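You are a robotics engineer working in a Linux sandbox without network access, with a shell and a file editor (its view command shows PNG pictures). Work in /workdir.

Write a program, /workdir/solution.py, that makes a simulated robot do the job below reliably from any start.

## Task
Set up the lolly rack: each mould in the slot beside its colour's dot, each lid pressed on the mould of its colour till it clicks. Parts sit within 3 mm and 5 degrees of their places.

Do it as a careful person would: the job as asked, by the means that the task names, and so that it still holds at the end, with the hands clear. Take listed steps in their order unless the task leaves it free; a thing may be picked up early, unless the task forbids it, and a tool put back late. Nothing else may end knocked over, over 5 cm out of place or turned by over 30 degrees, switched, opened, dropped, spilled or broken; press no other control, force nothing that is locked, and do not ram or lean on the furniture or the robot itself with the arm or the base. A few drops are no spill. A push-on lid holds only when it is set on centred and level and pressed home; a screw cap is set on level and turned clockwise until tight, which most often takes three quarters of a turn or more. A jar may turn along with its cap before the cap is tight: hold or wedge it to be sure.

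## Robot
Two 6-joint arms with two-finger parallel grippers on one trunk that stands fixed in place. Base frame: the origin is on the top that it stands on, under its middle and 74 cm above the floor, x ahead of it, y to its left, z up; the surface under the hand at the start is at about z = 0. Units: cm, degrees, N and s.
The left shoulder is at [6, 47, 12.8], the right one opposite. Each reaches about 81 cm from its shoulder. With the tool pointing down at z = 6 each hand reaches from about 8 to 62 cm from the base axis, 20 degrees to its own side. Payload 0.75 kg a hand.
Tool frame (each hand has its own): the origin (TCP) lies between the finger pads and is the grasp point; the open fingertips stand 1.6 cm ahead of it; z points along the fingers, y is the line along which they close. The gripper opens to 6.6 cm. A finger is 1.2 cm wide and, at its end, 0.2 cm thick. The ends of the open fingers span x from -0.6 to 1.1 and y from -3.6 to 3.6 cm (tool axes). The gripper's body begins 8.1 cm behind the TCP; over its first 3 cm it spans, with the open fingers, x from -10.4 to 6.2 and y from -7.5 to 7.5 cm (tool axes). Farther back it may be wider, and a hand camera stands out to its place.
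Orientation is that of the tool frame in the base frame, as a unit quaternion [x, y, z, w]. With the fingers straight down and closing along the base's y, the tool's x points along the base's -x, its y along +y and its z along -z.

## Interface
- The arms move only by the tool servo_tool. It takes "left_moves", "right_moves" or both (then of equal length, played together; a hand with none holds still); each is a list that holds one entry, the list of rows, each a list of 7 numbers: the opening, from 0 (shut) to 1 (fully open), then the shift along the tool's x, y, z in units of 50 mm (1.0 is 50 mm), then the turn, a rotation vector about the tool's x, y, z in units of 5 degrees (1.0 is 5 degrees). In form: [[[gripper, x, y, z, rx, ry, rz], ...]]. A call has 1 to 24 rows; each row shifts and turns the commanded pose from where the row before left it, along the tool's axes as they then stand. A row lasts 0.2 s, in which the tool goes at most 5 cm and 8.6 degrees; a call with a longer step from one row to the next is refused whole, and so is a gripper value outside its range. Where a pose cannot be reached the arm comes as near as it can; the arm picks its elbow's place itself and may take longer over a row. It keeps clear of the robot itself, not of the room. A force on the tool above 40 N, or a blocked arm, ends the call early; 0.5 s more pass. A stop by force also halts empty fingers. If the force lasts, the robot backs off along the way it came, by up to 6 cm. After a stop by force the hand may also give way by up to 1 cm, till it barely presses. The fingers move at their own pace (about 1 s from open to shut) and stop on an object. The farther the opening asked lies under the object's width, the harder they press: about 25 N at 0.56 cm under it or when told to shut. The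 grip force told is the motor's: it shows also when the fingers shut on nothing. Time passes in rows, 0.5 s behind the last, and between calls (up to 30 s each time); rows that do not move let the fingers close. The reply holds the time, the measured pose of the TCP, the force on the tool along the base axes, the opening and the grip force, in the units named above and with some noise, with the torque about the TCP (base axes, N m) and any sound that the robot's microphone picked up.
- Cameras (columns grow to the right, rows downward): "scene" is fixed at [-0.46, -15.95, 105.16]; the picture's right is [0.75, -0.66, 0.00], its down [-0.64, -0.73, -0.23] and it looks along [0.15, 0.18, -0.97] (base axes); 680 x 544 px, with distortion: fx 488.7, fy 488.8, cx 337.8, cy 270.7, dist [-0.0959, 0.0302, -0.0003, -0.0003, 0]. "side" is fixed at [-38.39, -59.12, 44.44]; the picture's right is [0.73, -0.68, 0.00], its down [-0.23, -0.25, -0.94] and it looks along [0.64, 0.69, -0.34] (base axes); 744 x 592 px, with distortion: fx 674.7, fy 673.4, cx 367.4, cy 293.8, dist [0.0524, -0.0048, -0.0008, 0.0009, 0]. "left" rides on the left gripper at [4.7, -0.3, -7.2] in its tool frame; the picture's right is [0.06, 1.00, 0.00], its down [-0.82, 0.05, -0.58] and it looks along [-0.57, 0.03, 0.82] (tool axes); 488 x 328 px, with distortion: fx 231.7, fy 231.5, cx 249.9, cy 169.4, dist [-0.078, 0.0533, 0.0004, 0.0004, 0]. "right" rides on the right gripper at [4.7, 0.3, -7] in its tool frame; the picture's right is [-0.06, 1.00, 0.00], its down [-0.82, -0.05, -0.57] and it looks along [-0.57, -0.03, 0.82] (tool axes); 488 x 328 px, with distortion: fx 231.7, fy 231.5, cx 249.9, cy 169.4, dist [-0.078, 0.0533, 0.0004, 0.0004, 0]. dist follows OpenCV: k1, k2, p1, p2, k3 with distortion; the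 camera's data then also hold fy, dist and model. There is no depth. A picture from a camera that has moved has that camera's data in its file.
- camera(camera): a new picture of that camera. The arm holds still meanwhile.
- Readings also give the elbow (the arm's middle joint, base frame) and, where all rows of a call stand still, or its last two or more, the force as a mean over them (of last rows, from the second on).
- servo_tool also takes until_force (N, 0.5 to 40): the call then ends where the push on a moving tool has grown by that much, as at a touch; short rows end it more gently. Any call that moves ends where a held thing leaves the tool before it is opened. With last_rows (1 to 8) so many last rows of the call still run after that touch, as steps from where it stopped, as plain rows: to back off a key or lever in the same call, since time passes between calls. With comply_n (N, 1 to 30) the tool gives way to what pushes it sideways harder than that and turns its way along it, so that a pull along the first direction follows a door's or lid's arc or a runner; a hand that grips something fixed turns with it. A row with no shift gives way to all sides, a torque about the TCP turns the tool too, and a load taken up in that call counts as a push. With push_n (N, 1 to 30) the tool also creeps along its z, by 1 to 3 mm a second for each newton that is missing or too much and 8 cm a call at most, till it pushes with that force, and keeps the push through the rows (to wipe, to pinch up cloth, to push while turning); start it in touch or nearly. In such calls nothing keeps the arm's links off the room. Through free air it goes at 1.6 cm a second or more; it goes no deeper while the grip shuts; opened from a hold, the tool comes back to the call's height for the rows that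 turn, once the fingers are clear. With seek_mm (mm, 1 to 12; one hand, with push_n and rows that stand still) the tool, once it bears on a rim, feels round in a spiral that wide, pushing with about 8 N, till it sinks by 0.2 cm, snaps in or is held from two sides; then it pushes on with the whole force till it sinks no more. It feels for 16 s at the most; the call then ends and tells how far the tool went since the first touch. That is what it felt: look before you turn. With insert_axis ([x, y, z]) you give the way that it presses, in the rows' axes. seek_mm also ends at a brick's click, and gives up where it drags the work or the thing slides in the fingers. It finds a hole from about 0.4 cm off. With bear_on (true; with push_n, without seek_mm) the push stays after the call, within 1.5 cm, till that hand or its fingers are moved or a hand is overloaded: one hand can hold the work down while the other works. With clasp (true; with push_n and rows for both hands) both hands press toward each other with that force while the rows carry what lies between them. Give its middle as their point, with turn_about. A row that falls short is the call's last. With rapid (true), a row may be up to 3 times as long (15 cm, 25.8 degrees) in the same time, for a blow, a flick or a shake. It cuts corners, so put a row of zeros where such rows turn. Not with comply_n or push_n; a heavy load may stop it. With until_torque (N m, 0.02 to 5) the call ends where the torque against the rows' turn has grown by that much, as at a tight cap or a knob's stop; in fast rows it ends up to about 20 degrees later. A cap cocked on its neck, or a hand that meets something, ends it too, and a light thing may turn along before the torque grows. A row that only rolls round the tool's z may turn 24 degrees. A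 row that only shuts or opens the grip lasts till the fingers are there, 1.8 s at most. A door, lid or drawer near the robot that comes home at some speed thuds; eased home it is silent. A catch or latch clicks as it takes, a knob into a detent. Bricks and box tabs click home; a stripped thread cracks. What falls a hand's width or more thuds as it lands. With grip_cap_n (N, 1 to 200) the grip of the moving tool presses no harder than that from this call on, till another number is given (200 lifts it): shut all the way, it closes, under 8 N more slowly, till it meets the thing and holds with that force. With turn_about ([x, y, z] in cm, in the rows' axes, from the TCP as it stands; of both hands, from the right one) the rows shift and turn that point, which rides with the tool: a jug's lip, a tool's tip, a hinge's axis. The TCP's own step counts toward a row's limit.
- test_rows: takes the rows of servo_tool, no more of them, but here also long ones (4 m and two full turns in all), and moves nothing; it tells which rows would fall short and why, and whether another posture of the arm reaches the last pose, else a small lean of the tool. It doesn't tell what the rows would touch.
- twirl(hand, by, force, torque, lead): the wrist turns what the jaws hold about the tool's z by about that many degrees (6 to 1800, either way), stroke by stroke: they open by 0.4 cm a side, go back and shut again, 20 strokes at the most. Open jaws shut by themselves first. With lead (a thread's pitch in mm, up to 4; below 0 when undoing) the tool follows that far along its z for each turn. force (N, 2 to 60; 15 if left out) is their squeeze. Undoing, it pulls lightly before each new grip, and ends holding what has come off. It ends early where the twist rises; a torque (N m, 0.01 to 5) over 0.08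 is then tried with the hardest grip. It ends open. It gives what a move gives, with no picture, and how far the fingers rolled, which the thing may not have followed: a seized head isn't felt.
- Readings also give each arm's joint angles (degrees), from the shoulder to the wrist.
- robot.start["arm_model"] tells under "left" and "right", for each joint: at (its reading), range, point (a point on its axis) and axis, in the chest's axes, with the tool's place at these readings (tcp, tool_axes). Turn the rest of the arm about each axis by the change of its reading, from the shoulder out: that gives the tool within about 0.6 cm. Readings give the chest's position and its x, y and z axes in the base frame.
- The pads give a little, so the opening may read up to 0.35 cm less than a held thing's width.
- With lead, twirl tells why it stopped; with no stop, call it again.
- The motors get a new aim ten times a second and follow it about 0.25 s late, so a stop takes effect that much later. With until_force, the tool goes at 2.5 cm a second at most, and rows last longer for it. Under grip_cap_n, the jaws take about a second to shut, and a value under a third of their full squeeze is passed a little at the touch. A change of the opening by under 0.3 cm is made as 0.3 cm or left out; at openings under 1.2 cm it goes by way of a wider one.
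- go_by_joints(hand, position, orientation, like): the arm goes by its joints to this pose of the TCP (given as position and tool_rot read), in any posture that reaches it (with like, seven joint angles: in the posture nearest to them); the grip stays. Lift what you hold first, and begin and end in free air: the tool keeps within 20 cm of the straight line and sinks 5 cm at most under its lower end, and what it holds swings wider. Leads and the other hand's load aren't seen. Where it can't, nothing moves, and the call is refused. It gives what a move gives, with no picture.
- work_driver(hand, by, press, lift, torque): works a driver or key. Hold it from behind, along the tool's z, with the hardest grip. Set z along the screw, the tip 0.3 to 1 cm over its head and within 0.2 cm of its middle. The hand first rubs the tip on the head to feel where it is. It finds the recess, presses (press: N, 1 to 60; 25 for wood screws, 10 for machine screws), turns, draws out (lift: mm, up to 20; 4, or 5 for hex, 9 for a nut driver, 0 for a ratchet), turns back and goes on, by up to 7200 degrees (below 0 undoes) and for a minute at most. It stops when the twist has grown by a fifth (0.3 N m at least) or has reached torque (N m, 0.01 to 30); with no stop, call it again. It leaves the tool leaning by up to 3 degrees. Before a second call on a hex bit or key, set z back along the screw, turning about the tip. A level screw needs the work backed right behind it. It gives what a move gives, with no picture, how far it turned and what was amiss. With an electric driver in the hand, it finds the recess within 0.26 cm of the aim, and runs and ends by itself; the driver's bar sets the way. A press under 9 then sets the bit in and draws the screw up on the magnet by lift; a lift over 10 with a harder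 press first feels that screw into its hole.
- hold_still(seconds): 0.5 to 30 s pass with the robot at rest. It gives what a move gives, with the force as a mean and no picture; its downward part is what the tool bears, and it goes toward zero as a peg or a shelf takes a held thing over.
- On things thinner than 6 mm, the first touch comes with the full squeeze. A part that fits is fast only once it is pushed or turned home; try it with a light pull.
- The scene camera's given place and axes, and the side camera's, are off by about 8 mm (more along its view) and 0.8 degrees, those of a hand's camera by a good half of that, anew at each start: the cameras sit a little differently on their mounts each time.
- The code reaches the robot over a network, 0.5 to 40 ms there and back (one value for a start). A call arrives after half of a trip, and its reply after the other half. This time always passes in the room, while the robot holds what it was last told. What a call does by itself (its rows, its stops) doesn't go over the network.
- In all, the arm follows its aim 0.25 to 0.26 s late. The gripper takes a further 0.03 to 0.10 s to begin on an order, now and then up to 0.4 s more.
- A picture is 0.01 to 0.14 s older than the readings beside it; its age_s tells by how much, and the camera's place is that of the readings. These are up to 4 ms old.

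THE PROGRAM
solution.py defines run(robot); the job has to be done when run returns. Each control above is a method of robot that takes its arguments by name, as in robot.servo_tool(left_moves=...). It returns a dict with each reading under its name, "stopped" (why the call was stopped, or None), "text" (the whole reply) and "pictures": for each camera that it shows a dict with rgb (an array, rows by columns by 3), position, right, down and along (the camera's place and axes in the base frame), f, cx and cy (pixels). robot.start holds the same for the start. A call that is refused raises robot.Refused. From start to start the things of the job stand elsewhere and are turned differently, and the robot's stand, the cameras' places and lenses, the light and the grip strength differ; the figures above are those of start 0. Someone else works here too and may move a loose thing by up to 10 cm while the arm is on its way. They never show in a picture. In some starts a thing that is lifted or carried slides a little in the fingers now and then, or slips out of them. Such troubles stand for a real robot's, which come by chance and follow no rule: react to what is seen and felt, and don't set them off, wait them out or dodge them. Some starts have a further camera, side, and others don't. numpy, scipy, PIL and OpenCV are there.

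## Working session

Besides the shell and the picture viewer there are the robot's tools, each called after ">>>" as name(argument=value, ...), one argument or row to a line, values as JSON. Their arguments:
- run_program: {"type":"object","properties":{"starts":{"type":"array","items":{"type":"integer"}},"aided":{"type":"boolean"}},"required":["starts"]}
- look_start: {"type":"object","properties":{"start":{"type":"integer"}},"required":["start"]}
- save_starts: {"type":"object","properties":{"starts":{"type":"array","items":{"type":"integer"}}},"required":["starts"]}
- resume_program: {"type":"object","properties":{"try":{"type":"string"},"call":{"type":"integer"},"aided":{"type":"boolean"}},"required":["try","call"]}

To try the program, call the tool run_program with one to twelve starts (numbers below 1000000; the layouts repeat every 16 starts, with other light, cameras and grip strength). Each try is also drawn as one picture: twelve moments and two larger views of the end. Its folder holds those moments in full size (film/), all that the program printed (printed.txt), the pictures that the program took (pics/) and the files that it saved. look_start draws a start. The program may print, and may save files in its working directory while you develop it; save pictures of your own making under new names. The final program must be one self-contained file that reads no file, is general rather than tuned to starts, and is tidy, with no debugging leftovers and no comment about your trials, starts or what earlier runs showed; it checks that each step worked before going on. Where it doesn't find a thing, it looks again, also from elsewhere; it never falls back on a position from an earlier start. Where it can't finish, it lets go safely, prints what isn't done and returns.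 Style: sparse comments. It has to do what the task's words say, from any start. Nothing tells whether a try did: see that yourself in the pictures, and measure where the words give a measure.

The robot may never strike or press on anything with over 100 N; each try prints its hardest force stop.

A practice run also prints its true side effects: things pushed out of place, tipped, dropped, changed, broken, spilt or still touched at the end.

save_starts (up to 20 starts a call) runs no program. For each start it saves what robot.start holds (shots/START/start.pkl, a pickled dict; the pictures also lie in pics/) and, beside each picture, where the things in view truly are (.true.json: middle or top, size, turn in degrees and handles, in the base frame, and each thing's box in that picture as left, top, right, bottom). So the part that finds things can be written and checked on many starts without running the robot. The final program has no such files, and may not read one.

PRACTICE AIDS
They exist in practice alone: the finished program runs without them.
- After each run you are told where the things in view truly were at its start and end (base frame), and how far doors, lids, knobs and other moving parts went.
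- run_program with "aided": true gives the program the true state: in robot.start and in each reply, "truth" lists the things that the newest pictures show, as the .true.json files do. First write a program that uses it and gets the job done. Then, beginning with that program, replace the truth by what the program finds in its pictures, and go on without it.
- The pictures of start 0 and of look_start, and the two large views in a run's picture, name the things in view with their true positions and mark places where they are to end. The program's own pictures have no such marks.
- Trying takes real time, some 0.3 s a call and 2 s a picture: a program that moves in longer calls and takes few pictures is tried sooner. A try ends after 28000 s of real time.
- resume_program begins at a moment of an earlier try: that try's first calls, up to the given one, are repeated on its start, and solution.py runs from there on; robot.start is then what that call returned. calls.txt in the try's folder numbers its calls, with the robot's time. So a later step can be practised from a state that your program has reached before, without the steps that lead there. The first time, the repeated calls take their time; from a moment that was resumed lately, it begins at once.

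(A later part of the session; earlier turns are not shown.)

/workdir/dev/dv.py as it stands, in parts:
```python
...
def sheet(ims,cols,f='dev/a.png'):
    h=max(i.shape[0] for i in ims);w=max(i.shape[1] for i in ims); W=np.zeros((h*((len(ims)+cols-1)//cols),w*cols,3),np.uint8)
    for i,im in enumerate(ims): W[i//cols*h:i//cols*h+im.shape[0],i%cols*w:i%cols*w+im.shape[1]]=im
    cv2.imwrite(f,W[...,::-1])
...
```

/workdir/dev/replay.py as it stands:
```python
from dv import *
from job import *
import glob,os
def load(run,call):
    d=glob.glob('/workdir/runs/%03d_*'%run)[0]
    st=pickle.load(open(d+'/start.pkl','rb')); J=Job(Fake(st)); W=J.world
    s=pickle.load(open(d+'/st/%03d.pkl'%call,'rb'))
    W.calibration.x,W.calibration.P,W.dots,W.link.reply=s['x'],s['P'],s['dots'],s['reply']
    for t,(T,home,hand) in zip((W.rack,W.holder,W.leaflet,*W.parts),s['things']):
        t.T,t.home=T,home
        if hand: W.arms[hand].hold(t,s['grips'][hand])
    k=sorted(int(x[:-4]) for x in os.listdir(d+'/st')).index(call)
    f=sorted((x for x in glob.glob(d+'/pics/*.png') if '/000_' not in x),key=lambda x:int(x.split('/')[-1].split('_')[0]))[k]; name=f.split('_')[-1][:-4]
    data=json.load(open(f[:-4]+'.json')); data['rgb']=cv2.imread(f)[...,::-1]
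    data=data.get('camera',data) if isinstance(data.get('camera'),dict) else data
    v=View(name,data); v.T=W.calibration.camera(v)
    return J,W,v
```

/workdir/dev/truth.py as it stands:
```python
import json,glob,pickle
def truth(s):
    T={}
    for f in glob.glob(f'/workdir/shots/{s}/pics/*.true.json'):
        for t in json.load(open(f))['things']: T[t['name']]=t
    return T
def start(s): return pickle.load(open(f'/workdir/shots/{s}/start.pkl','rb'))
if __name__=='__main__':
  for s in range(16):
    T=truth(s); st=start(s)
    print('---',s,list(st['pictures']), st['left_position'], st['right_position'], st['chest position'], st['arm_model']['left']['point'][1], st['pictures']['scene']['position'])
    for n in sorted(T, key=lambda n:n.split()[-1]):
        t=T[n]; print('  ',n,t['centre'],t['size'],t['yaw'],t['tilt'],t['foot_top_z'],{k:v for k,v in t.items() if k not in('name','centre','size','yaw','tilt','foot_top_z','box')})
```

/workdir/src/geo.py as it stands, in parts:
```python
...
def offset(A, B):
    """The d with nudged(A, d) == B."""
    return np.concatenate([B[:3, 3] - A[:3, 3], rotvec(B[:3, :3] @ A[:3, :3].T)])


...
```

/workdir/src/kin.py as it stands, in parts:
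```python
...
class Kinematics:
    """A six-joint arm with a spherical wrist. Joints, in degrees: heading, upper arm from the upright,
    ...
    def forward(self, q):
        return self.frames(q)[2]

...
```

```bash
cd /workdir; cat > dev/se1.py <<'E'
from dv import *
log=pickle.load(open('/workdir/runs/013_start3/log.pkl','rb'))
st=start(3)
for h in ('right','left'):
    k=Kinematics(st,h); L=[l for l in log if l[0]==h]
    T0=k.forward(L[0][4])
    print(h,'q',L[0][3])
    for _,tag,t,qc,qr in L[:75]:
        d=offset(T0,k.forward(qr)); c=offset(T0,k.forward(qc))
        print(tag,'%.1f'%t,'qc',qc-L[0][3],'qr',qr-L[0][4],'| read',d[:3],np.degrees(d[3:]))
E
cd dev; python3 se1.py | cut -c1-180 | sed -n 1,152p
```

```text
right q [68.1  46.51 32.56  0.04 99.65 -7.75]
go 12.4 qc [0. 0. 0. 0. 0. 0.] qr [0. 0. 0. 0. 0. 0.] | read [0. 0. 0.] [0. 0. 0.]
wait 13.1 qc [0. 0. 0. 0. 0. 0.] qr [ 0.06  0.01 -0.03 -0.02 -0.23  0.05] | read [-0.01  0.1   0.01] [ 0.23 -0.11 -0.  ]
wait 13.9 qc [0. 0. 0. 0. 0. 0.] qr [ 0.06  0.04 -0.11 -0.02 -0.18  0.06] | read [-0.01  0.11  0.02] [ 0.23 -0.11 -0.  ]
wait 14.6 qc [0. 0. 0. 0. 0. 0.] qr [ 0.11  0.18 -0.37 -0.12 -0.01  0.02] | read [-0.01  0.13  0.03] [ 0.14 -0.18  0.07]
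wait 15.4 qc [0. 0. 0. 0. 0. 0.] qr [ 0.1   0.06 -0.19 -0.08 -0.23  0.02] | read [-0.01  0.15  0.04] [ 0.3  -0.2   0.07]
wait 16.1 qc [0. 0. 0. 0. 0. 0.] qr [ 0.1   0.12 -0.26 -0.08 -0.22  0.02] | read [0.   0.17 0.02] [ 0.3  -0.2   0.07]
wait 16.9 qc [0. 0. 0. 0. 0. 0.] qr [ 0.1   0.16 -0.34 -0.08 -0.17  0.02] | read [0.   0.18 0.03] [ 0.3  -0.2   0.07]
wait 17.6 qc [0. 0. 0. 0. 0. 0.] qr [ 0.11  0.22 -0.45 -0.08 -0.13  0.03] | read [0.   0.2  0.03] [ 0.3  -0.2   0.07]
wait 18.4 qc [0. 0. 0. 0. 0. 0.] qr [ 0.1   0.07 -0.19 -0.03 -0.4   0.02] | read [0.   0.21 0.03] [ 0.46 -0.22  0.07]
step 19.1 qc [0.2 0.2 0.2 0.2 0.2 0.2] qr [ 0.17  0.65 -0.57  0.06  0.01  0.11] | read [-0.08  0.26 -0.3 ] [-0.07  0.09  0.07]
step 19.9 qc [0.2 0.2 0.2 0.2 0.2 0.2] qr [ 0.18  0.68 -0.63  0.06  0.05  0.12] | read [-0.09  0.27 -0.29] [-0.07  0.09  0.07]
step 20.6 qc [0.2 0.2 0.2 0.2 0.2 0.2] qr [ 0.18  0.71 -0.71  0.06  0.1   0.12] | read [-0.09  0.28 -0.28] [-0.07  0.09  0.07]
step 21.4 qc [0.2 0.2 0.2 0.2 0.2 0.2] qr [ 0.2   0.73 -0.74  0.06  0.11  0.14] | read [-0.1   0.29 -0.28] [-0.07  0.09  0.07]
step 22.2 qc [0.4 0.4 0.4 0.4 0.4 0.4] qr [ 0.3   0.85 -0.84  0.28  0.22  0.28] | read [-0.26  0.35 -0.34] [-0.12  0.34  0.07]
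step 23.0 qc [0.4 0.4 0.4 0.4 0.4 0.4] qr [ 0.3   0.85 -0.81  0.28  0.2   0.28] | read [-0.26  0.35 -0.35] [-0.12  0.34  0.07]
step 23.7 qc [0.4 0.4 0.4 0.4 0.4 0.4] qr [ 0.31  0.83 -0.76  0.28  0.16  0.29] | read [-0.27  0.35 -0.36] [-0.12  0.34  0.07]
step 24.5 qc [0.4 0.4 0.4 0.4 0.4 0.4] qr [ 0.33  0.81 -0.68  0.28  0.11  0.3 ] | read [-0.28  0.35 -0.38] [-0.12  0.34  0.07]
step 25.2 qc [0.8 0.8 0.8 0.8 0.8 0.8] qr [ 0.73  0.98 -0.61  0.68  0.3   0.68] | read [-0.77  0.47 -0.57] [-0.38  0.86  0.16]
step 26.0 qc [0.8 0.8 0.8 0.8 0.8 0.8] qr [ 0.78  0.98 -0.52  0.58  0.27  0.72] | read [-0.79  0.46 -0.61] [-0.47  0.79  0.16]
step 26.7 qc [0.8 0.8 0.8 0.8 0.8 0.8] qr [ 0.78  0.95 -0.41  0.64  0.29  0.65] | read [-0.82  0.43 -0.64] [-0.54  0.89  0.23]
step 27.5 qc [0.8 0.8 0.8 0.8 0.8 0.8] qr [ 0.79  0.92 -0.33  0.64  0.23  0.66] | read [-0.83  0.43 -0.66] [-0.54  0.89  0.23]
step 28.2 qc [1.4 1.4 1.4 1.4 1.4 1.4] qr [1.31 1.53 0.15 1.11 0.74 1.41] | read [-1.51  0.41 -1.44] [-1.89  1.87  0.07]
step 29.0 qc [1.4 1.4 1.4 1.4 1.4 1.4] qr [1.26 1.46 0.36 1.26 0.64 1.23] | read [-1.53  0.39 -1.49] [-1.87  2.03  0.23]
step 29.7 qc [1.4 1.4 1.4 1.4 1.4 1.4] qr [1.33 1.61 0.12 1.23 0.88 1.39] | read [-1.58  0.4  -1.5 ] [-2.03  2.05  0.14]
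step 30.5 qc [1.4 1.4 1.4 1.4 1.4 1.4] qr [1.33 1.56 0.25 1.23 0.81 1.39] | read [-1.59  0.39 -1.52] [-2.03  2.05  0.14]
step 31.2 qc [ 0. -0.  0.  0.  0. -0.] qr [ 0.35  1.6   0.21  0.15 -0.44  0.14] | read [-0.25  0.36 -1.56] [-1.23  0.64  0.23]
step 32.0 qc [ 0. -0.  0.  0.  0. -0.] qr [ 0.28  1.55  0.15  0.03 -0.52  0.05] | read [-0.14  0.36 -1.48] [-1.09  0.46  0.23]
step 32.7 qc [ 0. -0.  0.  0.  0. -0.] qr [ 0.26  1.42  0.31  0.07 -0.71  0.04] | read [-0.13  0.37 -1.45] [-0.92  0.44  0.23]
step 33.5 qc [ 0. -0.  0.  0.  0. -0.] qr [ 0.26  1.6  -0.11 -0.03 -0.41  0.18] | read [-0.09  0.38 -1.39] [-1.02  0.37  0.07]
step 34.2 qc [-0.2 -0.2 -0.2 -0.2 -0.2 -0.2] qr [ 0.04  1.43 -0.24  0.03 -0.67 -0.03] | read [ 0.12  0.42 -1.17] [-0.46  0.22  0.07]
step 35.0 qc [-0.2 -0.2 -0.2 -0.2 -0.2 -0.2] qr [ 0.08  1.45 -0.37 -0.12 -0.62 -0.01] | read [ 0.14  0.43 -1.13] [-0.48  0.06  0.07]
step 35.7 qc [-0.2 -0.2 -0.2 -0.2 -0.2 -0.2] qr [ 0.08  1.48 -0.54 -0.12 -0.48 -0.01] | read [ 0.14  0.43 -1.07] [-0.48  0.06  0.07]
step 36.5 qc [-0.2 -0.2 -0.2 -0.2 -0.2 -0.2] qr [ 0.06  1.36 -0.38 -0.08 -0.67 -0.03] | read [ 0.15  0.44 -1.04] [-0.32  0.04  0.07]
step 37.2 qc [-0.4 -0.4 -0.4 -0.4 -0.4 -0.4] qr [-0.21  1.38 -0.48 -0.2  -0.79 -0.31] | read [ 0.44  0.4  -1.01] [-0.18 -0.14  0.07]
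step 38.0 qc [-0.4 -0.4 -0.4 -0.4 -0.4 -0.4] qr [-0.26  1.39 -0.57 -0.1  -0.76 -0.35] | read [ 0.46  0.41 -0.97] [-0.09 -0.07  0.07]
step 38.7 qc [-0.4 -0.4 -0.4 -0.4 -0.4 -0.4] qr [-0.25  1.47 -0.74 -0.1  -0.67 -0.34] | read [ 0.46  0.43 -0.95] [-0.09 -0.07  0.07]
step 39.5 qc [-0.4 -0.4 -0.4 -0.4 -0.4 -0.4] qr [-0.24  1.38 -0.67 -0.16 -0.75 -0.34] | read [ 0.47  0.43 -0.91] [-0.02 -0.16  0.07]
step 40.3 qc [-0.8 -0.8 -0.8 -0.8 -0.8 -0.8] qr [-0.53  1.44 -1.09 -0.79 -1.48 -0.73] | read [ 1.06  0.59 -0.74] [ 0.75 -1.16  0.07]
step 41.1 qc [-0.8 -0.8 -0.8 -0.8 -0.8 -0.8] qr [-0.56  1.26 -0.85 -0.75 -1.7  -0.75] | read [ 1.07  0.58 -0.7 ] [ 0.91 -1.18  0.07]
step 41.8 qc [-0.8 -0.8 -0.8 -0.8 -0.8 -0.8] qr [-0.59  1.24 -0.9  -0.75 -1.64 -0.78] | read [ 1.09  0.56 -0.66] [ 0.91 -1.18  0.07]
step 42.6 qc [-0.8 -0.8 -0.8 -0.8 -0.8 -0.8] qr [-0.58  1.15 -0.8  -0.81 -1.75 -0.77] | read [ 1.1   0.56 -0.63] [ 0.98 -1.27  0.07]
step 43.4 qc [-1.4 -1.4 -1.4 -1.4 -1.4 -1.4] qr [-1.18  1.23 -2.5  -1.31 -1.29 -1.56] | read [1.88 0.54 0.19] [ 1.85 -2.19  0.16]
step 44.2 qc [-1.4 -1.4 -1.4 -1.4 -1.4 -1.4] qr [-1.19  1.17 -2.64 -1.32 -1.35 -1.65] | read [1.91 0.58 0.32] [ 2.08 -2.3   0.23]
step 44.9 qc [-1.4 -1.4 -1.4 -1.4 -1.4 -1.4] qr [-1.16  1.27 -2.85 -1.42 -1.18 -1.64] | read [1.92 0.58 0.34] [ 1.99 -2.37  0.23]
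step 45.7 qc [-1.4 -1.4 -1.4 -1.4 -1.4 -1.4] qr [-1.19  1.06 -2.51 -1.37 -1.47 -1.65] | read [1.92 0.57 0.36] [ 2.15 -2.39  0.23]
step 46.4 qc [ 0. -0.  0.  0.  0. -0.] qr [-0.13  1.14 -1.7  -0.27 -0.34 -0.18] | read [ 0.45  0.55 -0.15] [ 0.74 -0.58  0.  ]
step 47.2 qc [ 0. -0.  0.  0.  0. -0.] qr [-0.14  1.25 -1.86 -0.15 -0.09 -0.17] | read [ 0.41  0.53 -0.17] [ 0.6 -0.4  0. ]
step 47.9 qc [ 0. -0.  0.  0.  0. -0.] qr [-0.14  1.21 -1.56 -0.13 -0.1  -0.16] | read [ 0.37  0.46 -0.29] [ 0.37 -0.29  0.  ]
step 48.7 qc [ 0. -0.  0.  0.  0. -0.] qr [-0.13  1.16 -1.45 -0.13 -0.16 -0.15] | read [ 0.36  0.45 -0.3 ] [ 0.37 -0.29  0.  ]
rand 49.6 qc [ 0.06 -0.11  0.38  0.05 -0.27  0.18] qr [-0.13  1.06 -0.8  -0.06 -0.36 -0.14] | read [ 0.29  0.36 -0.55] [ 0.07 -0.09  0.  ]
wait 50.4 qc [ 0.06 -0.11  0.38  0.05 -0.27  0.18] qr [-0.12  1.04 -0.75 -0.06 -0.39 -0.13] | read [ 0.28  0.36 -0.56] [ 0.07 -0.09  0.  ]
rand 51.3 qc [ 0.47 -0.56 -0.76 -0.31  0.02 -1.16] qr [ 0.46  1.11 -1.96 -0.41  0.16 -0.91] | read [-0.05  0.63  0.01] [ 0.49 -0.63  1.31]
rand 52.3 qc [-0.11 -1.   -0.44 -0.27 -0.16  0.21] qr [ 0.26  1.16 -2.06 -0.47  0.11  0.02] | read [0.16 0.6  0.01] [ 0.56 -0.72  0.16]
rand 53.2 qc [-0.06  1.09 -0.4   0.18  0.45  0.05] qr [ 0.18  1.69 -2.1  -0.2   0.53  0.08] | read [ 0.11  0.53 -0.45] [-0.18 -0.14  0.07]
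wait 54.0 qc [-0.06  1.09 -0.4   0.18  0.45  0.05] qr [ 0.17  1.7  -2.12 -0.2   0.54  0.07] | read [ 0.12  0.53 -0.45] [-0.18 -0.14  0.07]
rand 55.1 qc [-0.37 -0.74 -0.27  0.11 -0.5  -0.1 ] qr [-0.35  1.68 -2.32  0.14  0.43 -0.32] | read [ 0.48  0.48 -0.33] [ 0.25  0.05 -0.  ]
rand 55.9 qc [ 0.27  0.17  0.21 -0.33 -0.06  0.39] qr [ 0.13  1.64 -1.12 -0.28 -0.09  0.09] | read [ 0.16  0.46 -0.91] [-0.5 -0.1  0. ]
rand 56.6 qc [ 0.75 -1.01  0.91  0.67  0.39  0.13] qr [ 0.48  1.56 -0.95  0.53  0.28  0.01] | read [-0.46  0.51 -0.92] [-0.63  0.82  0.55]
wait 57.4 qc [ 0.75 -1.01  0.91  0.67  0.39  0.13] qr [ 0.47  1.57 -0.92  0.69  0.29 -0.06] | read [-0.51  0.52 -0.94] [-0.61  0.98  0.64]
rand 58.5 qc [ 0.73  1.57  1.08  0.66  0.18 -0.6 ] qr [ 0.55  1.77 -0.41  0.72  0.08 -0.72] | read [-0.6   0.5  -1.39] [-1.07  1.2   1.38]
rand 59.7 qc [-0.    0.53 -0.77  0.2   0.21  0.35] qr [ 0.11  1.91 -1.56  0.45  0.19  0.03] | read [-0.04  0.59 -0.93] [-0.33  0.61  0.16]
rand 60.4 qc [-0.33 -0.35 -0.7   0.87 -0.25  0.16] qr [-0.18  1.87 -1.56  0.69 -0.04  0.02] | read [ 0.16  0.59 -0.89] [ 0.01  0.73 -0.09]
wait 61.2 qc [-0.33 -0.35 -0.7   0.87 -0.25  0.16] qr [-0.18  1.92 -1.73  0.69  0.08  0.03] | read [ 0.16  0.6  -0.85] [ 0.01  0.73 -0.09]
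rand 62.3 qc [-0.13  1.27  0.79  0.32 -1.1   0.03] qr [-0.19  1.99 -0.73  0.27 -1.02  0.1 ] | read [ 0.35  0.65 -1.43] [-0.12  0.34 -0.25]
rand 63.5 qc [ 0.5  -0.49  1.09 -0.66 -0.33  0.47] qr [ 0.32  1.99 -0.66 -0.52 -0.63  0.17] | read [ 0.11  0.58 -1.47] [-0.84 -0.22  0.07]
rand 64.6 qc [ 0.02  1.6   0.11 -0.32 -0.19 -0.55] qr [ 0.22  1.97 -0.72 -0.47 -0.45 -0.49] | read [ 0.16  0.51 -1.42] [-0.91 -0.13  0.65]
wait 65.4 qc [ 0.02  1.6   0.11 -0.32 -0.19 -0.55] qr [ 0.18  1.95 -0.7  -0.37 -0.51 -0.52] | read [ 0.17  0.52 -1.41] [-0.82 -0.06  0.64]
rand 66.5 qc [ 0.32  0.46  0.78 -0.38  0.84 -0.14] qr [ 0.25  2.11 -0.97 -0.36  0.53 -0.46] | read [ 0.01  0.29 -1.41] [-1.68  0.29  0.65]
rand 67.5 qc [ 0.79 -0.35 -0.44  0.12  0.52  0.08] qr [ 0.64  1.95 -1.21 -0.03  0.35 -0.42] | read [-0.39  0.57 -1.14] [-1.01  0.38  1.06]
rand 68.6 qc [-0.67 -1.12  0.3   0.49 -0.08 -0.54] qr [-0.47  1.42 -0.9   0.33 -0.19 -0.49] | read [ 0.46  0.29 -0.83] [-0.19  0.43  0.07]
wait 69.4 qc [-0.67 -1.12  0.3   0.49 -0.08 -0.54] qr [-0.48  1.4  -0.87  0.33 -0.19 -0.34] | read [ 0.46  0.28 -0.82] [-0.19  0.43 -0.09]
rand 70.5 qc [ 0.44 -1.02 -0.43  0.31 -1.13  0.19] qr [ 0.35  1.4  -1.42  0.31 -0.83 -0.24] | read [-0.1   0.9  -0.54] [ 0.9  -0.03  0.64]
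rand 71.7 qc [ 0.05 -0.06  0.12  0.35 -0.38  0.71] qr [ 0.16  1.44 -1.24  0.38 -0.69  0.31] | read [ 0.01  0.76 -0.67] [ 0.59  0.17 -0.09]
rand 72.5 qc [0.36 0.67 0.7  0.39 0.42 0.04] qr [ 0.21  1.4  -1.11  0.35  0.3   0.2 ] | read [-0.17  0.42 -0.7 ] [-0.42  0.54  0.07]
wait 73.2 qc [0.36 0.67 0.7  0.39 0.42 0.04] qr [ 0.22  1.35 -0.97  0.35  0.22  0.21] | read [-0.18  0.41 -0.72] [-0.42  0.54  0.07]
left q [-46.99  -9.79 117.73   0.01  72.34 -27.14]
go 105.3 qc [0. 0. 0. 0. 0. 0.] qr [0. 0. 0. 0. 0. 0.] | read [0. 0. 0.] [0. 0. 0.]
wait 106.1 qc [0. 0. 0. 0. 0. 0.] qr [-0.08 -0.03  0.11 -0.1  -0.14  0.06] | read [-0.05 -0.04 -0.04] [-0.11  0.02 -0.11]
wait 106.8 qc [0. 0. 0. 0. 0. 0.] qr [-0.06 -0.09  0.19 -0.1  -0.17  0.08] | read [-0.07 -0.01 -0.06] [-0.11  0.02 -0.11]
wait 107.6 qc [0. 0. 0. 0. 0. 0.] qr [-0.06 -0.11  0.23 -0.1  -0.19  0.08] | read [-0.08  0.   -0.07] [-0.11  0.02 -0.11]
wait 108.3 qc [0. 0. 0. 0. 0. 0.] qr [-0.09 -0.02  0.19 -0.07 -0.09  0.05] | read [-0.09  0.01 -0.09] [ 0.02  0.11 -0.11]
wait 109.1 qc [0. 0. 0. 0. 0. 0.] qr [-0.1  -0.02  0.22 -0.07 -0.11  0.03] | read [-0.1   0.01 -0.1 ] [ 0.02  0.11 -0.11]
wait 109.8 qc [0. 0. 0. 0. 0. 0.] qr [-0.12 -0.    0.22 -0.07 -0.13  0.02] | read [-0.1   0.   -0.11] [ 0.02  0.11 -0.11]
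wait 110.6 qc [0. 0. 0. 0. 0. 0.] qr [-0.14 -0.01  0.25 -0.07 -0.15 -0.  ] | read [-0.11 -0.   -0.12] [ 0.02  0.11 -0.11]
wait 111.3 qc [0. 0. 0. 0. 0. 0.] qr [-0.29 -0.03  0.29  0.09 -0.19 -0.21] | read [-0.12  0.   -0.13] [ 0.11 -0.02 -0.11]
step 112.1 qc [0.2 0.2 0.2 0.2 0.2 0.2] qr [-0.18  0.1   0.32  0.12 -0.19 -0.1 ] | read [-0.09  0.05 -0.2 ] [ 0.25  0.07 -0.11]
step 112.8 qc [0.2 0.2 0.2 0.2 0.2 0.2] qr [-0.18  0.19  0.31  0.14 -0.11 -0.11] | read [-0.1   0.07 -0.23] [ 0.38  0.17 -0.11]
step 113.6 qc [0.2 0.2 0.2 0.2 0.2 0.2] qr [-0.18  0.16  0.35  0.14 -0.13 -0.11] | read [-0.11  0.08 -0.24] [ 0.38  0.17 -0.11]
step 114.3 qc [0.2 0.2 0.2 0.2 0.2 0.2] qr [-0.11  0.14  0.39  0.15 -0.14 -0.04] | read [-0.1   0.11 -0.25] [ 0.38  0.17 -0.11]
step 115.1 qc [0.4 0.4 0.4 0.4 0.4 0.4] qr [-0.14  0.31  0.54  0.56 -0.02 -0.09] | read [-0.09  0.28 -0.39] [ 0.96  0.18 -0.23]
step 115.8 qc [0.4 0.4 0.4 0.4 0.4 0.4] qr [-0.21  0.33  0.58  0.65 -0.02 -0.18] | read [-0.1   0.3  -0.42] [ 1.07  0.16 -0.23]
step 116.6 qc [0.4 0.4 0.4 0.4 0.4 0.4] qr [-0.17  0.36  0.58  0.58  0.04 -0.12] | read [-0.12  0.31 -0.43] [ 1.09  0.27 -0.23]
step 117.3 qc [0.4 0.4 0.4 0.4 0.4 0.4] qr [-0.13  0.33  0.6   0.58  0.05 -0.09] | read [-0.12  0.33 -0.43] [ 1.09  0.27 -0.23]
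step 118.1 qc [0.8 0.8 0.8 0.8 0.8 0.8] qr [0.29 0.7  0.8  0.82 0.35 0.28] | read [-0.08  0.65 -0.67] [ 1.87  0.72 -0.25]
step 118.8 qc [0.8 0.8 0.8 0.8 0.8 0.8] qr [0.34 0.7  0.93 1.01 0.36 0.27] | read [-0.07  0.76 -0.73] [ 2.1   0.68 -0.25]
step 119.6 qc [0.8 0.8 0.8 0.8 0.8 0.8] qr [0.32 0.79 0.88 1.04 0.48 0.24] | read [-0.08  0.77 -0.74] [ 2.23  0.77 -0.25]
step 120.3 qc [0.8 0.8 0.8 0.8 0.8 0.8] qr [0.32 0.78 0.93 1.04 0.44 0.24] | read [-0.09  0.78 -0.76] [ 2.23  0.77 -0.25]
step 121.1 qc [1.4 1.4 1.4 1.4 1.4 1.4] qr [0.68 1.46 1.19 1.58 1.14 0.42] | read [-0.12  1.28 -1.13] [ 3.76  1.55 -0.26]
step 121.9 qc [1.4 1.4 1.4 1.4 1.4 1.4] qr [0.72 1.49 1.33 1.61 1.12 0.46] | read [-0.15  1.35 -1.21] [ 3.89  1.64 -0.26]
step 122.6 qc [1.4 1.4 1.4 1.4 1.4 1.4] qr [0.72 1.48 1.38 1.61 1.09 0.45] | read [-0.16  1.36 -1.23] [ 3.89  1.64 -0.26]
step 123.4 qc [1.4 1.4 1.4 1.4 1.4 1.4] qr [0.66 1.5  1.41 1.71 1.11 0.36] | read [-0.17  1.38 -1.25] [ 4.01  1.62 -0.26]
step 124.1 qc [ 0. -0. -0.  0.  0.  0.] qr [-0.19  1.22  0.91  0.33  0.12 -0.52] | read [-0.32  0.39 -0.93] [1.86 1.3  0.22]
step 124.9 qc [ 0. -0. -0.  0.  0.  0.] qr [-0.35  1.2   0.8   0.4   0.16 -0.7 ] | read [-0.32  0.33 -0.87] [1.84 1.19 0.22]
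step 125.6 qc [ 0. -0. -0.  0.  0.  0.] qr [-0.28  1.18  0.77  0.31  0.13 -0.6 ] | read [-0.31  0.31 -0.85] [1.73 1.21 0.22]
step 126.4 qc [ 0. -0. -0.  0.  0.  0.] qr [-0.3   1.2   0.7   0.3   0.19 -0.62] | read [-0.3   0.29 -0.82] [1.73 1.21 0.22]
step 127.1 qc [-0.2 -0.2 -0.2 -0.2 -0.2 -0.2] qr [-0.55  0.9   0.67  0.1  -0.19 -0.91] | read [-0.32  0.07 -0.69] [1.08 0.86 0.34]
step 127.9 qc [-0.2 -0.2 -0.2 -0.2 -0.2 -0.2] qr [-0.48  0.87  0.63  0.01 -0.19 -0.82] | read [-0.31  0.05 -0.66] [0.97 0.88 0.34]
step 128.6 qc [-0.2 -0.2 -0.2 -0.2 -0.2 -0.2] qr [-0.56  0.83  0.61  0.08 -0.23 -0.92] | read [-0.3   0.03 -0.64] [0.95 0.76 0.34]
step 129.4 qc [-0.2 -0.2 -0.2 -0.2 -0.2 -0.2] qr [-0.41  0.83  0.59 -0.01 -0.28 -0.74] | read [-0.26  0.03 -0.63] [0.84 0.78 0.34]
step 130.1 qc [-0.4 -0.4 -0.4 -0.4 -0.4 -0.4] qr [-0.69  0.91  0.32 -0.04 -0.25 -1.01] | read [-0.26 -0.15 -0.53] [0.7  0.69 0.34]
step 130.9 qc [-0.4 -0.4 -0.4 -0.4 -0.4 -0.4] qr [-0.7   0.84  0.32 -0.06 -0.34 -1.02] | read [-0.25 -0.18 -0.5 ] [0.57 0.6  0.34]
step 131.6 qc [-0.4 -0.4 -0.4 -0.4 -0.4 -0.4] qr [-0.7   0.85  0.27 -0.06 -0.3  -1.02] | read [-0.24 -0.19 -0.48] [0.57 0.6  0.34]
step 132.4 qc [-0.4 -0.4 -0.4 -0.4 -0.4 -0.4] qr [-0.79  0.78  0.21  0.01 -0.26 -1.02] | read [-0.24 -0.21 -0.42] [0.55 0.49 0.22]
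step 133.1 qc [-0.8 -0.8 -0.8 -0.8 -0.8 -0.8] qr [-0.9   0.54  0.06 -0.54 -0.7  -1.2 ] | read [-0.25 -0.53 -0.25] [-0.41  0.3   0.47]
step 133.9 qc [-0.8 -0.8 -0.8 -0.8 -0.8 -0.8] qr [-0.91  0.49  0.04 -0.56 -0.79 -1.2 ] | read [-0.23 -0.57 -0.22] [-0.54  0.21  0.47]
step 134.6 qc [-0.8 -0.8 -0.8 -0.8 -0.8 -0.8] qr [-0.9   0.45 -0.   -0.56 -0.71 -1.19] | read [-0.23 -0.56 -0.18] [-0.54  0.21  0.47]
step 135.4 qc [-0.8 -0.8 -0.8 -0.8 -0.8 -0.8] qr [-0.83  0.43 -0.03 -0.65 -0.73 -1.1 ] | read [-0.22 -0.58 -0.16] [-0.66  0.23  0.47]
step 136.1 qc [-1.4 -1.4 -1.4 -1.4 -1.4 -1.4] qr [-1.69 -0.14 -0.58 -1.02 -1.21 -1.71] | read [-0.28 -1.22  0.36] [-2.08 -0.57  0.34]
step 136.9 qc [-1.4 -1.4 -1.4 -1.4 -1.4 -1.4] qr [-1.7  -0.19 -0.62 -1.04 -1.29 -1.71] | read [-0.26 -1.26  0.4 ] [-2.21 -0.66  0.34]
step 137.6 qc [-1.4 -1.4 -1.4 -1.4 -1.4 -1.4] qr [-1.78 -0.31 -0.58 -0.96 -1.3  -1.94] | read [-0.28 -1.25  0.43] [-2.23 -0.77  0.46]
step 138.4 qc [-1.4 -1.4 -1.4 -1.4 -1.4 -1.4] qr [-1.81 -0.31 -0.66 -0.96 -1.22 -1.86] | read [-0.28 -1.27  0.47] [-2.23 -0.77  0.34]
step 139.1 qc [ 0. -0. -0.  0.  0.  0.] qr [-0.23 -0.18  0.01  0.09 -0.33 -0.03] | read [ 0.03 -0.12  0.07] [-0.31 -0.41 -0.22]
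step 139.9 qc [ 0. -0. -0.  0.  0.  0.] qr [-0.14 -0.07  0.08  0.22 -0.28 -0.09] | read [ 0.05 -0.03 -0.01] [-0.06 -0.34 -0.11]
step 140.6 qc [ 0. -0. -0.  0.  0.  0.] qr [-0.12 -0.1   0.14  0.22 -0.32 -0.07] | read [ 0.04 -0.01 -0.03] [-0.06 -0.34 -0.11]
step 141.4 qc [ 0. -0. -0.  0.  0.  0.] qr [-0.06 -0.06  0.13  0.14 -0.25  0.01] | read [ 0.03  0.   -0.04] [-0.04 -0.23 -0.11]
rand 142.1 qc [-0.35 -0.36 -0.64 -0.17 -0.    0.38] qr [-0.31 -0.09  0.09  0.17 -0.03  0.11] | read [-0.08 -0.02 -0.01] [ 0.09 -0.13 -0.47]
wait 142.9 qc [-0.35 -0.36 -0.64 -0.17 -0.    0.38] qr [-0.35 -0.07  0.06  0.17 -0.01  0.07] | read [-0.08 -0.04  0.  ] [ 0.09 -0.13 -0.47]
rand 144.0 qc [-0.09 -1.13 -0.5   1.38  0.52 -0.39] qr [-0.24 -0.18  0.04  1.56  0.26 -0.6 ] | read [0.23 0.37 0.06] [ 1.1  -1.01 -0.12]
rand 144.8 qc [-0.67 -0.78 -0.01  0.02 -0.37 -0.64] qr [-0.73 -0.16  0.19  0.5  -0.1  -1.  ] | read [-0.14 -0.04 -0.03] [ 0.28 -0.4   0.11]
rand 145.9 qc [ 0.23 -0.3  -0.13 -0.26 -1.47  0.06] qr [-0.26 -0.16  0.24  0.07 -1.32 -0.51] | read [ 0.17 -0.3  -0.05] [-0.86 -0.9   0.23]
wait 146.7 qc [ 0.23 -0.3  -0.13 -0.26 -1.47  0.06] qr [-0.26 -0.15  0.25  0.07 -1.34 -0.51] | read [ 0.17 -0.3  -0.06] [-0.86 -0.9   0.23]
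rand 147.4 qc [-0.54 -0.8  -0.38  0.37 -0.59 -0.72] qr [-0.38 -0.19  0.32  0.2  -1.14 -0.78] | read [ 0.09 -0.23 -0.08] [-0.61 -0.82  0.34]
rand 148.6 qc [ 0.38 -0.77  0.34 -0.15  0.15 -0.63] qr [-0.12 -0.15  0.51  0.21 -0.06 -1.35] | read [-0.15  0.19 -0.19] [0.36 0.05 1.17]
rand 149.7 qc [ 0.42  0.96  0.38  0.28 -1.89  0.13] qr [-0.04  0.95  0.61  0.29 -1.92 -0.24] | read [ 0.31 -0.21 -0.69] [-0.08 -0.45  0.11]
wait 150.5 qc [ 0.42  0.96  0.38  0.28 -1.89  0.13] qr [-0.04  0.92  0.65  0.29 -1.94 -0.24] | read [ 0.3 -0.2 -0.7] [-0.08 -0.45  0.11]
rand 151.6 qc [-0.07 -0.5   0.03  0.21 -0.13 -0.23] qr [-0.33  0.76  0.59  0.31 -0.41 -0.54] | read [-0.13  0.09 -0.6 ] [0.89 0.43 0.11]
rand 152.4 qc [ 0.61 -0.88  0.62  0.09 -0.4  -0.14] qr [ 0.02  0.25  0.66  0.24 -0.46 -0.53] | read [-0.06  0.19 -0.43] [0.49 0.15 0.47]
rand 153.2 qc [ 0.34  0.28 -0.33 -0.55  0.15  0.48] qr [-0.17  0.33  0.54  0.17 -0.32 -0.55] | read [-0.12  0.11 -0.4 ] [0.51 0.26 0.34]
wait 154.0 qc [ 0.34  0.28 -0.33 -0.55  0.15  0.48] qr [-0.18  0.39  0.43 -0.07 -0.16 -0.27] | read [-0.18  0.05 -0.37] [0.44 0.5  0.11]
rand 155.1 qc [-0.06  0.33 -0.23  0.03 -0.15  0.15] qr [-0.13  0.42  0.36 -0.07 -0.12 -0.1 ] | read [-0.15  0.05 -0.35] [ 0.44  0.5  -0.  ]
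rand 155.9 qc [ 0.32 -0.18  0.22 -0.17  0.16 -0.54] qr [-0.2   0.41  0.35  0.09 -0.12 -1.04] | read [-0.13  0.06 -0.34] [0.53 0.37 0.81]
rand 156.6 qc [ 0.59 -1.36 -0.62  0.12  0.73  0.14] qr [-0.13 -0.34  0.26  0.48  0.42 -0.75] | read [-0.12  0.28  0.01] [ 0.57 -0.1   0.47]
wait 157.4 qc [ 0.59 -1.36 -0.62  0.12  0.73  0.14] qr [-0.1  -0.34  0.18  0.48  0.5  -0.71] | read [-0.1   0.28  0.05] [ 0.57 -0.1   0.47]
rand 158.1 qc [-0.71 -0.15 -0.01  0.85  0.31 -0.76] qr [-0.57 -0.35  0.29  0.81  0.36 -0.81] | read [-0.16  0.23  0.  ] [ 0.75 -0.36 -0.  ]
rand 159.1 qc [ 1.01 -0.32 -0.53  0.74 -0.02 -0.18] qr [ 0.63 -0.29  0.26  0.79  0.17 -0.65] | read [ 0.24  0.5  -0.01] [ 0.62 -0.46  1.03]
rand 159.8 qc [ 0.42  0.79 -0.83  1.    0.47 -0.19] qr [ 0.3   0.66  0.03  1.01  0.31 -0.71] | read [ 0.25  0.4  -0.28] [ 1.4  -0.01  0.69]
wait 160.6 qc [ 0.42  0.79 -0.83  1.    0.47 -0.19] qr [ 0.28  0.7  -0.    1.01  0.31 -0.73] | read [ 0.26  0.38 -0.28] [ 1.4  -0.01  0.69]
rand 161.5 qc [-0.41 -0.78  0.07 -0.32 -0.38  0.41] qr [-0.25  0.32  0.2  -0.31 -0.32  0.08] | read [-0.14 -0.15 -0.23] [-0.05  0.36 -0.23]
rand 162.5 qc [-0.2   0.59  0.82 -0.55 -0.3   0.47] qr [-0.41  0.43  0.96 -0.36 -0.37  0.06] | read [-0.46  0.07 -0.65] [ 0.52  0.96 -0.36]
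rand 163.6 qc [ 0.36  0.18  0.7  -0.54 -0.74 -0.43] qr [-0.08  0.29  1.08 -0.25 -0.68 -0.81] | read [-0.3   0.15 -0.65] [0.35 0.64 0.81]
wait 164.4 qc [ 0.36  0.18  0.7  -0.54 -0.74 -0.43] qr [-0.08  0.3   1.09 -0.25 -0.7  -0.81] | read [-0.3   0.15 -0.66] [0.35 0.64 0.81]
```

```bash
cd /workdir; grep -v creep runs/012_start3/printed.txt | grep -n "held" | cut -c1-170 | head -70; cat runs/012_start3/pics/$(ls runs/012_start3/pics | grep json | sed -n 20p) | head -50
```

```text
34:[53 97s]    held blue mould q 0.61 w 2.64 change [-0.01  0.16 -0.02  1.39  0.04  0.46] vs Hy0 [-0.05  0.15 -0.12  1.36 -0.17  1.02] true [20.2, 34.0, 15.7] yaw 100.0 t
37:[55 100s]    held blue mould q 0.54 w 2.64 change [-0.19  0.03  0.36 -0.19 -4.86  0.06] vs Hy-7 [-0.32  0.19  0.24  1.05  1.98  1.2 ] true [25.9, 0.8, 14.5] yaw 78.0 t
39:[60 105s]    held blue mould q 0.52 w 2.64 change [ 0.04 -0.05 -0.03 -0.01 -0.22  0.11] vs Hy-7 [-0.28  0.14  0.21  1.04  1.76  1.31] true [25.9, 1.3, 13.6] yaw 77.0 t
47:[67 122s]    held blue mould q 0.54 w 2.64 change [-0.16 -0.02 -0.05  0.14  5.72 -0.73] vs Hy0 [-0.37  0.12  0.16  1.28  0.47  0.45] true [25.9, 1.2, 14.8] yaw 77.0 ti
49:[73 128s]    held blue mould q 0.54 w 2.64 change [-0.02 -0.01 -0.02  0.51  0.46 -0.21] vs Hy0 [-0.39  0.11  0.15  1.79  0.92  0.24] true [25.9, 1.2, 13.6] yaw 77.0 ti
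73:[96 160s]    held green mould q 0.63 w 2.64 change [-0.04  0.02 -0.02  0.16 -0.63 -0.22] vs Hy0 [-0.06  0.02 -0.11  0.09 -0.71 -0.52] true [22.4, 25.3, 15.5] yaw -97.0
76:[98 162s]    held green mould q 0.65 w 2.64 change [-0.28  0.06  0.22 -0.42  1.24  0.33] vs Hy0 [-0.35  0.07  0.11 -0.34  0.53 -0.19] true [27.7, 9.8, 14.6] yaw -104.0
78:[105 170s]    held green mould q 0.60 w 2.64 change [ 0.06  0.   -0.05  0.03 -0.67 -0.04] vs Hy0 [-0.29  0.08  0.06 -0.31 -0.14 -0.22] true [27.9, 9.9, 13.8] yaw -104.
102:[129 200s]    held yellow mould q 0.64 w 2.64 change [ 0.08  0.12  0.01 -0.07 -0.11 -0.47] vs Hy0 [ 0.03  0.07 -0.05  0.7  -0.47 -0.63] true [31.1, 24.1, 15.5] yaw -2
105:[131 205s]    held yellow mould q 0.56 w 2.64 change [-0.18  0.02  0.24 -0.04  2.19  0.13] vs Hy0 [-0.15  0.09  0.19  0.65  1.73 -0.52] true [20.1, 2.6, 14.3] yaw -10
107:[138 212s]    held yellow mould q 0.50 w 2.64 change [ 0.1   0.08  0.22  0.26 -9.07  1.39] vs Hy-7 [-0.13  0.17  0.41  0.87 -0.33  0.98] true [20.0, 2.5, 13.5] yaw -1
109:[145 220s]    held yellow mould q 0.49 w 2.64 change [-0.1  -0.08 -0.22 -0.45  8.87 -1.51] vs Hy0 [-0.16  0.09  0.2   0.45  1.53 -0.63] true [20.0, 3.0, 13.8] yaw -10
111:[152 228s]    held yellow mould q 0.55 w 2.64 change [ 0.18  0.04  0.05  0.52 -6.28  0.69] vs Hy-7 [-0.05  0.12  0.24  0.99  2.26  0.15] true [20.1, 2.7, 13.6] yaw -1
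113:[159 236s]    held yellow mould q 0.51 w 2.64 change [-0.11  0.1   0.23  7.64 -4.82  3.13] vs Hy-7 [-0.16  0.22  0.48  8.55 -2.55  3.47] true [20.1, 3.1, 13.4] yaw -1
119:[170 257s]    held yellow mould q 0.47 w 2.64 change [-0.05  0.01  0.05  0.3  -0.72  0.71] vs Hy-7 [-0.21  0.23  0.53  8.85 -3.23  4.23] true [20.5, 3.1, 15.1] yaw -1
121:[177 264s]    held yellow mould q 0.49 w 2.64 change [ 0.06  0.02 -0.01 -0.08 -0.1   0.09] vs Hy-7 [-0.15  0.25  0.53  8.77 -3.32  4.33] true [20.5, 3.1, 13.9] yaw -9
129:[184 280s]    held yellow mould q 0.48 w 2.64 change [-0.02 -0.03  0.04  0.06  0.04 -0.03] vs Hy-7 [-0.17  0.22  0.56  8.83 -3.29  4.3 ] true [20.3, 3.1, 14.9] yaw -9
131:[191 288s]    held yellow mould q 0.47 w 2.64 change [ 0.01  0.02 -0.02  0.11  0.04 -0.01] vs Hy-7 [-0.15  0.24  0.54  8.95 -3.25  4.28] true [20.5, 3.3, 13.8] yaw -9
133:[194 290s]    held yellow mould q 0.50 w 2.64 change [ 0.01 -0.03 -0.01 -0.09  0.01  0.09] vs Hy-7 [-0.15  0.21  0.53  8.86 -3.23  4.37] true [20.5, 3.1, 14.0] yaw -9
141:[202 307s]    held yellow mould q 0.49 w 2.64 change [ 0.01  0.02  0.02 -0.07 -0.04 -0.01] vs Hy-7 [-0.14  0.23  0.54  8.78 -3.27  4.36] true [20.6, 3.2, 15.0] yaw -9
143:[209 315s]    held yellow mould q 0.49 w 2.64 change [-0.02  0.   -0.02 -0.01  0.07  0.07] vs Hy-7 [-0.16  0.23  0.53  8.78 -3.19  4.42] true [20.5, 3.1, 13.9] yaw -9
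151:[216 331s]    held yellow mould q 0.47 w 2.64 change [ 0.01  0.01  0.03 -0.02  0.03 -0.1 ] vs Hy-7 [-0.16  0.24  0.55  8.76 -3.16  4.32] true [20.4, 3.0, 14.9] yaw -9
153:[223 338s]    held yellow mould q 0.48 w 2.64 change [-0.03 -0.03 -0.03 -0.02 -0.03 -0.05] vs Hy-7 [-0.19  0.21  0.52  8.73 -3.2   4.28] true [20.4, 3.0, 13.8] yaw -9
155:[230 345s]    held yellow mould q 0.49 w 2.64 change [0.01 0.01 0.01 0.   0.   0.18] vs Hy-7 [-0.18  0.22  0.54  8.74 -3.18  4.45] true [20.7, 3.2, 13.9] yaw -99.0 ti
163:[237 360s]    held yellow mould q 0.49 w 2.64 change [ 0.06 -0.03 -0.03 -0.01 -0.16 -0.04] vs Hy-7 [-0.12  0.19  0.51  8.72 -3.34  4.42] true [20.4, 3.0, 15.0] yaw -9
165:[244 367s]    held yellow mould q 0.49 w 2.64 change [-0.03  0.06  0.03 -0.01  0.1   0.06] vs Hy-7 [-0.15  0.25  0.53  8.72 -3.24  4.48] true [20.6, 3.1, 14.2] yaw -9
173:[251 383s]    held yellow mould q 0.48 w 2.64 change [-0.08 -0.01  0.02  0.04  0.16 -0.25] vs Hy-7 [-0.23  0.24  0.55  8.76 -3.1   4.22] true [20.5, 3.3, 15.0] yaw -9
175:[258 390s]    held yellow mould q 0.48 w 2.64 change [ 0.05 -0.   -0.06 -0.03 -0.04  0.11] vs Hy-7 [-0.18  0.24  0.49  8.73 -3.13  4.33] true [20.6, 2.9, 13.8] yaw -9
271:[356 547s]    held blue lid q 0.90 w 1.08 change [ 0.01  0.13 -0.03 -0.59 -0.8  -0.86] vs Hy0 [-0.12  0.05  0.03 -0.04  0.6  -0.33] true [9.6, -26.2, 16.5] yaw -89.0 
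274:[358 550s]    held blue lid q 0.79 w 1.08 change [-0.   -0.    0.    0.37  0.4   0.3 ] vs Hy0 [-0.12  0.05  0.03  0.33  1.   -0.02] true [25.9, 0.8, 16.6] yaw -104.0 
276:[365 557s]    held blue lid q 0.79 w 1.08 change [-0.    0.07  0.02 -0.48  0.62 -0.46] vs Hy0 [-0.12  0.12  0.06 -0.15  1.62 -0.49] true [25.7, 1.1, 15.8] yaw -104.0 
278:[372 564s]    held blue lid q 0.83 w 1.08 change [ 0.02 -0.01  0.05 -0.12  0.19  0.13] vs Hy0 [-0.1   0.11  0.1  -0.27  1.81 -0.36] true [25.6, 1.0, 15.6] yaw -104.0 
280:[379 571s]    held blue lid q 0.85 w 1.08 change [ 0.01 -0.02 -0.12  0.42 -0.93  0.22] vs Hy0 [-0.09  0.08 -0.02  0.15  0.88 -0.14] true [25.7, 0.9, 15.9] yaw -104.0 
282:[386 578s]    held blue lid q 0.79 w 1.08 change [ 0.01  0.03  0.13 -0.32  0.85 -0.14] vs Hy0 [-0.08  0.12  0.11 -0.16  1.73 -0.28] true [25.7, 1.1, 15.4] yaw -103.0 
288:[397 597s]    held blue lid q 0.85 w 1.08 change [-0.05 -0.04 -0.08  0.01 -1.16  0.1 ] vs Hy0 [-0.13  0.08  0.03 -0.15  0.57 -0.18] true [25.6, 1.3, 16.7] yaw -104.0 
290:[404 604s]    held blue lid q 0.80 w 1.08 change [ 0.05  0.03 -0.03  0.22  0.82  0.19] vs Hy0 [-0.08  0.11  0.01  0.07  1.39  0.  ] true [26.0, 0.8, 15.8] yaw -104.0 
292:[411 611s]    held blue lid q 0.84 w 1.08 change [ 0.02  0.    0.04 -0.16 -0.65 -0.29] vs Hy0 [-0.06  0.11  0.05 -0.09  0.75 -0.29] true [25.9, 0.9, 15.8] yaw -104.0 
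297:[415 616s]    held blue lid q 0.69 w 1.08 change [-0.08  0.   -0.01  0.1  -0.59  0.38] vs Hy0 [-0.13  0.11  0.04  0.01  0.16  0.09] true [25.8, 1.0, 9.3] yaw -104.0 t
299:[422 623s]    held blue lid q 0.64 w 1.08 change [ 0.06  0.04  0.03 -0.21  1.24 -0.03] vs Hy0 [-0.07  0.15  0.07 -0.2   1.39  0.06] true [26.0, 0.8, 9.9] yaw -103.0 t
301:[429 630s]    held blue lid q 0.73 w 1.08 change [-0.08 -0.03 -0.01  0.17 -0.83  0.15] vs Hy0 [-0.15  0.12  0.06 -0.03  0.57  0.21] true [26.2, 0.9, 10.0] yaw -104.0 
303:[436 637s]    held blue lid q 0.67 w 1.08 change [ 0.05  0.    0.01 -0.21  0.72 -0.23] vs Hy0 [-0.1   0.13  0.08 -0.24  1.28 -0.02] true [26.1, 1.0, 10.0] yaw -104.0 
335:[465 677s]    held green lid q 0.71 w 0.84 change [-0.02 -0.11 -0.14 -0.11 -0.87  0.23] vs Tx90 [-0.1  -0.06 -0.17  0.46 -0.81 -0.11] true [29.7, -20.2, 13.0] yaw -10
337:[467 682s]    held green lid q 0.63 w 0.84 change [-0.03  0.2   0.08 -0.27  0.17  0.01] vs Tx90 [-0.13  0.14 -0.1   0.2  -0.65 -0.1 ] true [27.0, -15.2, 20.3] yaw 149
344:[482 707s]    held green lid q 0.58 w 0.77 change [-0.29 -0.02  0.75  0.06  7.41 -0.2 ] vs Tx105 [-0.34  0.2  -0.58 -0.1  -6.15 -0.22] true [27.8, -15.1, 20.0] yaw 14
353:[504 739s]    held green lid q 0.65 w 0.74 change [ 0.11  0.01  0.25  6.07 -7.05  3.89] vs Tx105 [-0.33  0.15 -0.75  6.89 -6.59 -1.89] true [36.4, 0.5, 18.3] yaw -168
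361:[520 767s]    held green lid q 0.56 w 0.74 change [-0.    0.06  0.   -1.3  -0.84 -2.29] vs Tx90 [-0.24  0.14  0.18  6.97  7.42 -0.88] true [36.5, 0.4, 18.5] yaw -157.
369:[536 793s]    held green lid q 0.61 w 0.74 change [ 0.19  0.17 -0.04  1.54 -2.59  2.93] vs Tx105 [-0.34  0.21 -0.88  7.78 -7.39 -2.14] true [26.9, -15.2, 20.1] yaw 14
378:[549 817s]    held green lid q 0.61 w 0.74 change [-0.03 -0.29  1.21 -2.17 15.77 -0.31] vs Tx105 [-0.34 -0.02  0.07  7.63  6.62 -1.37] true [36.2, 0.8, 17.3] yaw -155
387:[568 848s]    held green lid q 0.41 w 0.72 change [-0.06 -0.61  0.31 -0.03 -0.08 -1.52] vs Tx120 [-0.54 -0.52 -0.78 10.75 -7.44  1.48] true [36.9, 0.6, 18.4] yaw -154
{"position": [18.53, 41.34, 23.66], "right": [0.9656, 0.2592, 0.0206], "down": [0.1903, -0.7586, 0.6232], "along": [0.1771, -0.5978, -0.7818], "f": 231.7, "cx": 249.9, "cy": 169.4, "fy": 231.5, "dist": [-0.078, 0.0533, 0.0004, 0.0004, 0], "model": "radial", "age_s": 0.042}
```

```bash
cd /workdir/dev; cat > ih2.py <<'E'
from replay import *
ims=[]
for c in (53,60,129,138):
    J,W,v=load(12,c); a=W.arms[v.name]
    im=np.clip(v.rgb*1.3,0,255).astype(np.uint8)[70:290,140:350]
    ims.append(cv2.resize(im,None,fx=3,fy=3,interpolation=cv2.INTER_CUBIC))
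sheet(ims,2,'a.png')
E
python3 ih2.py
```

```text
(no output)
```

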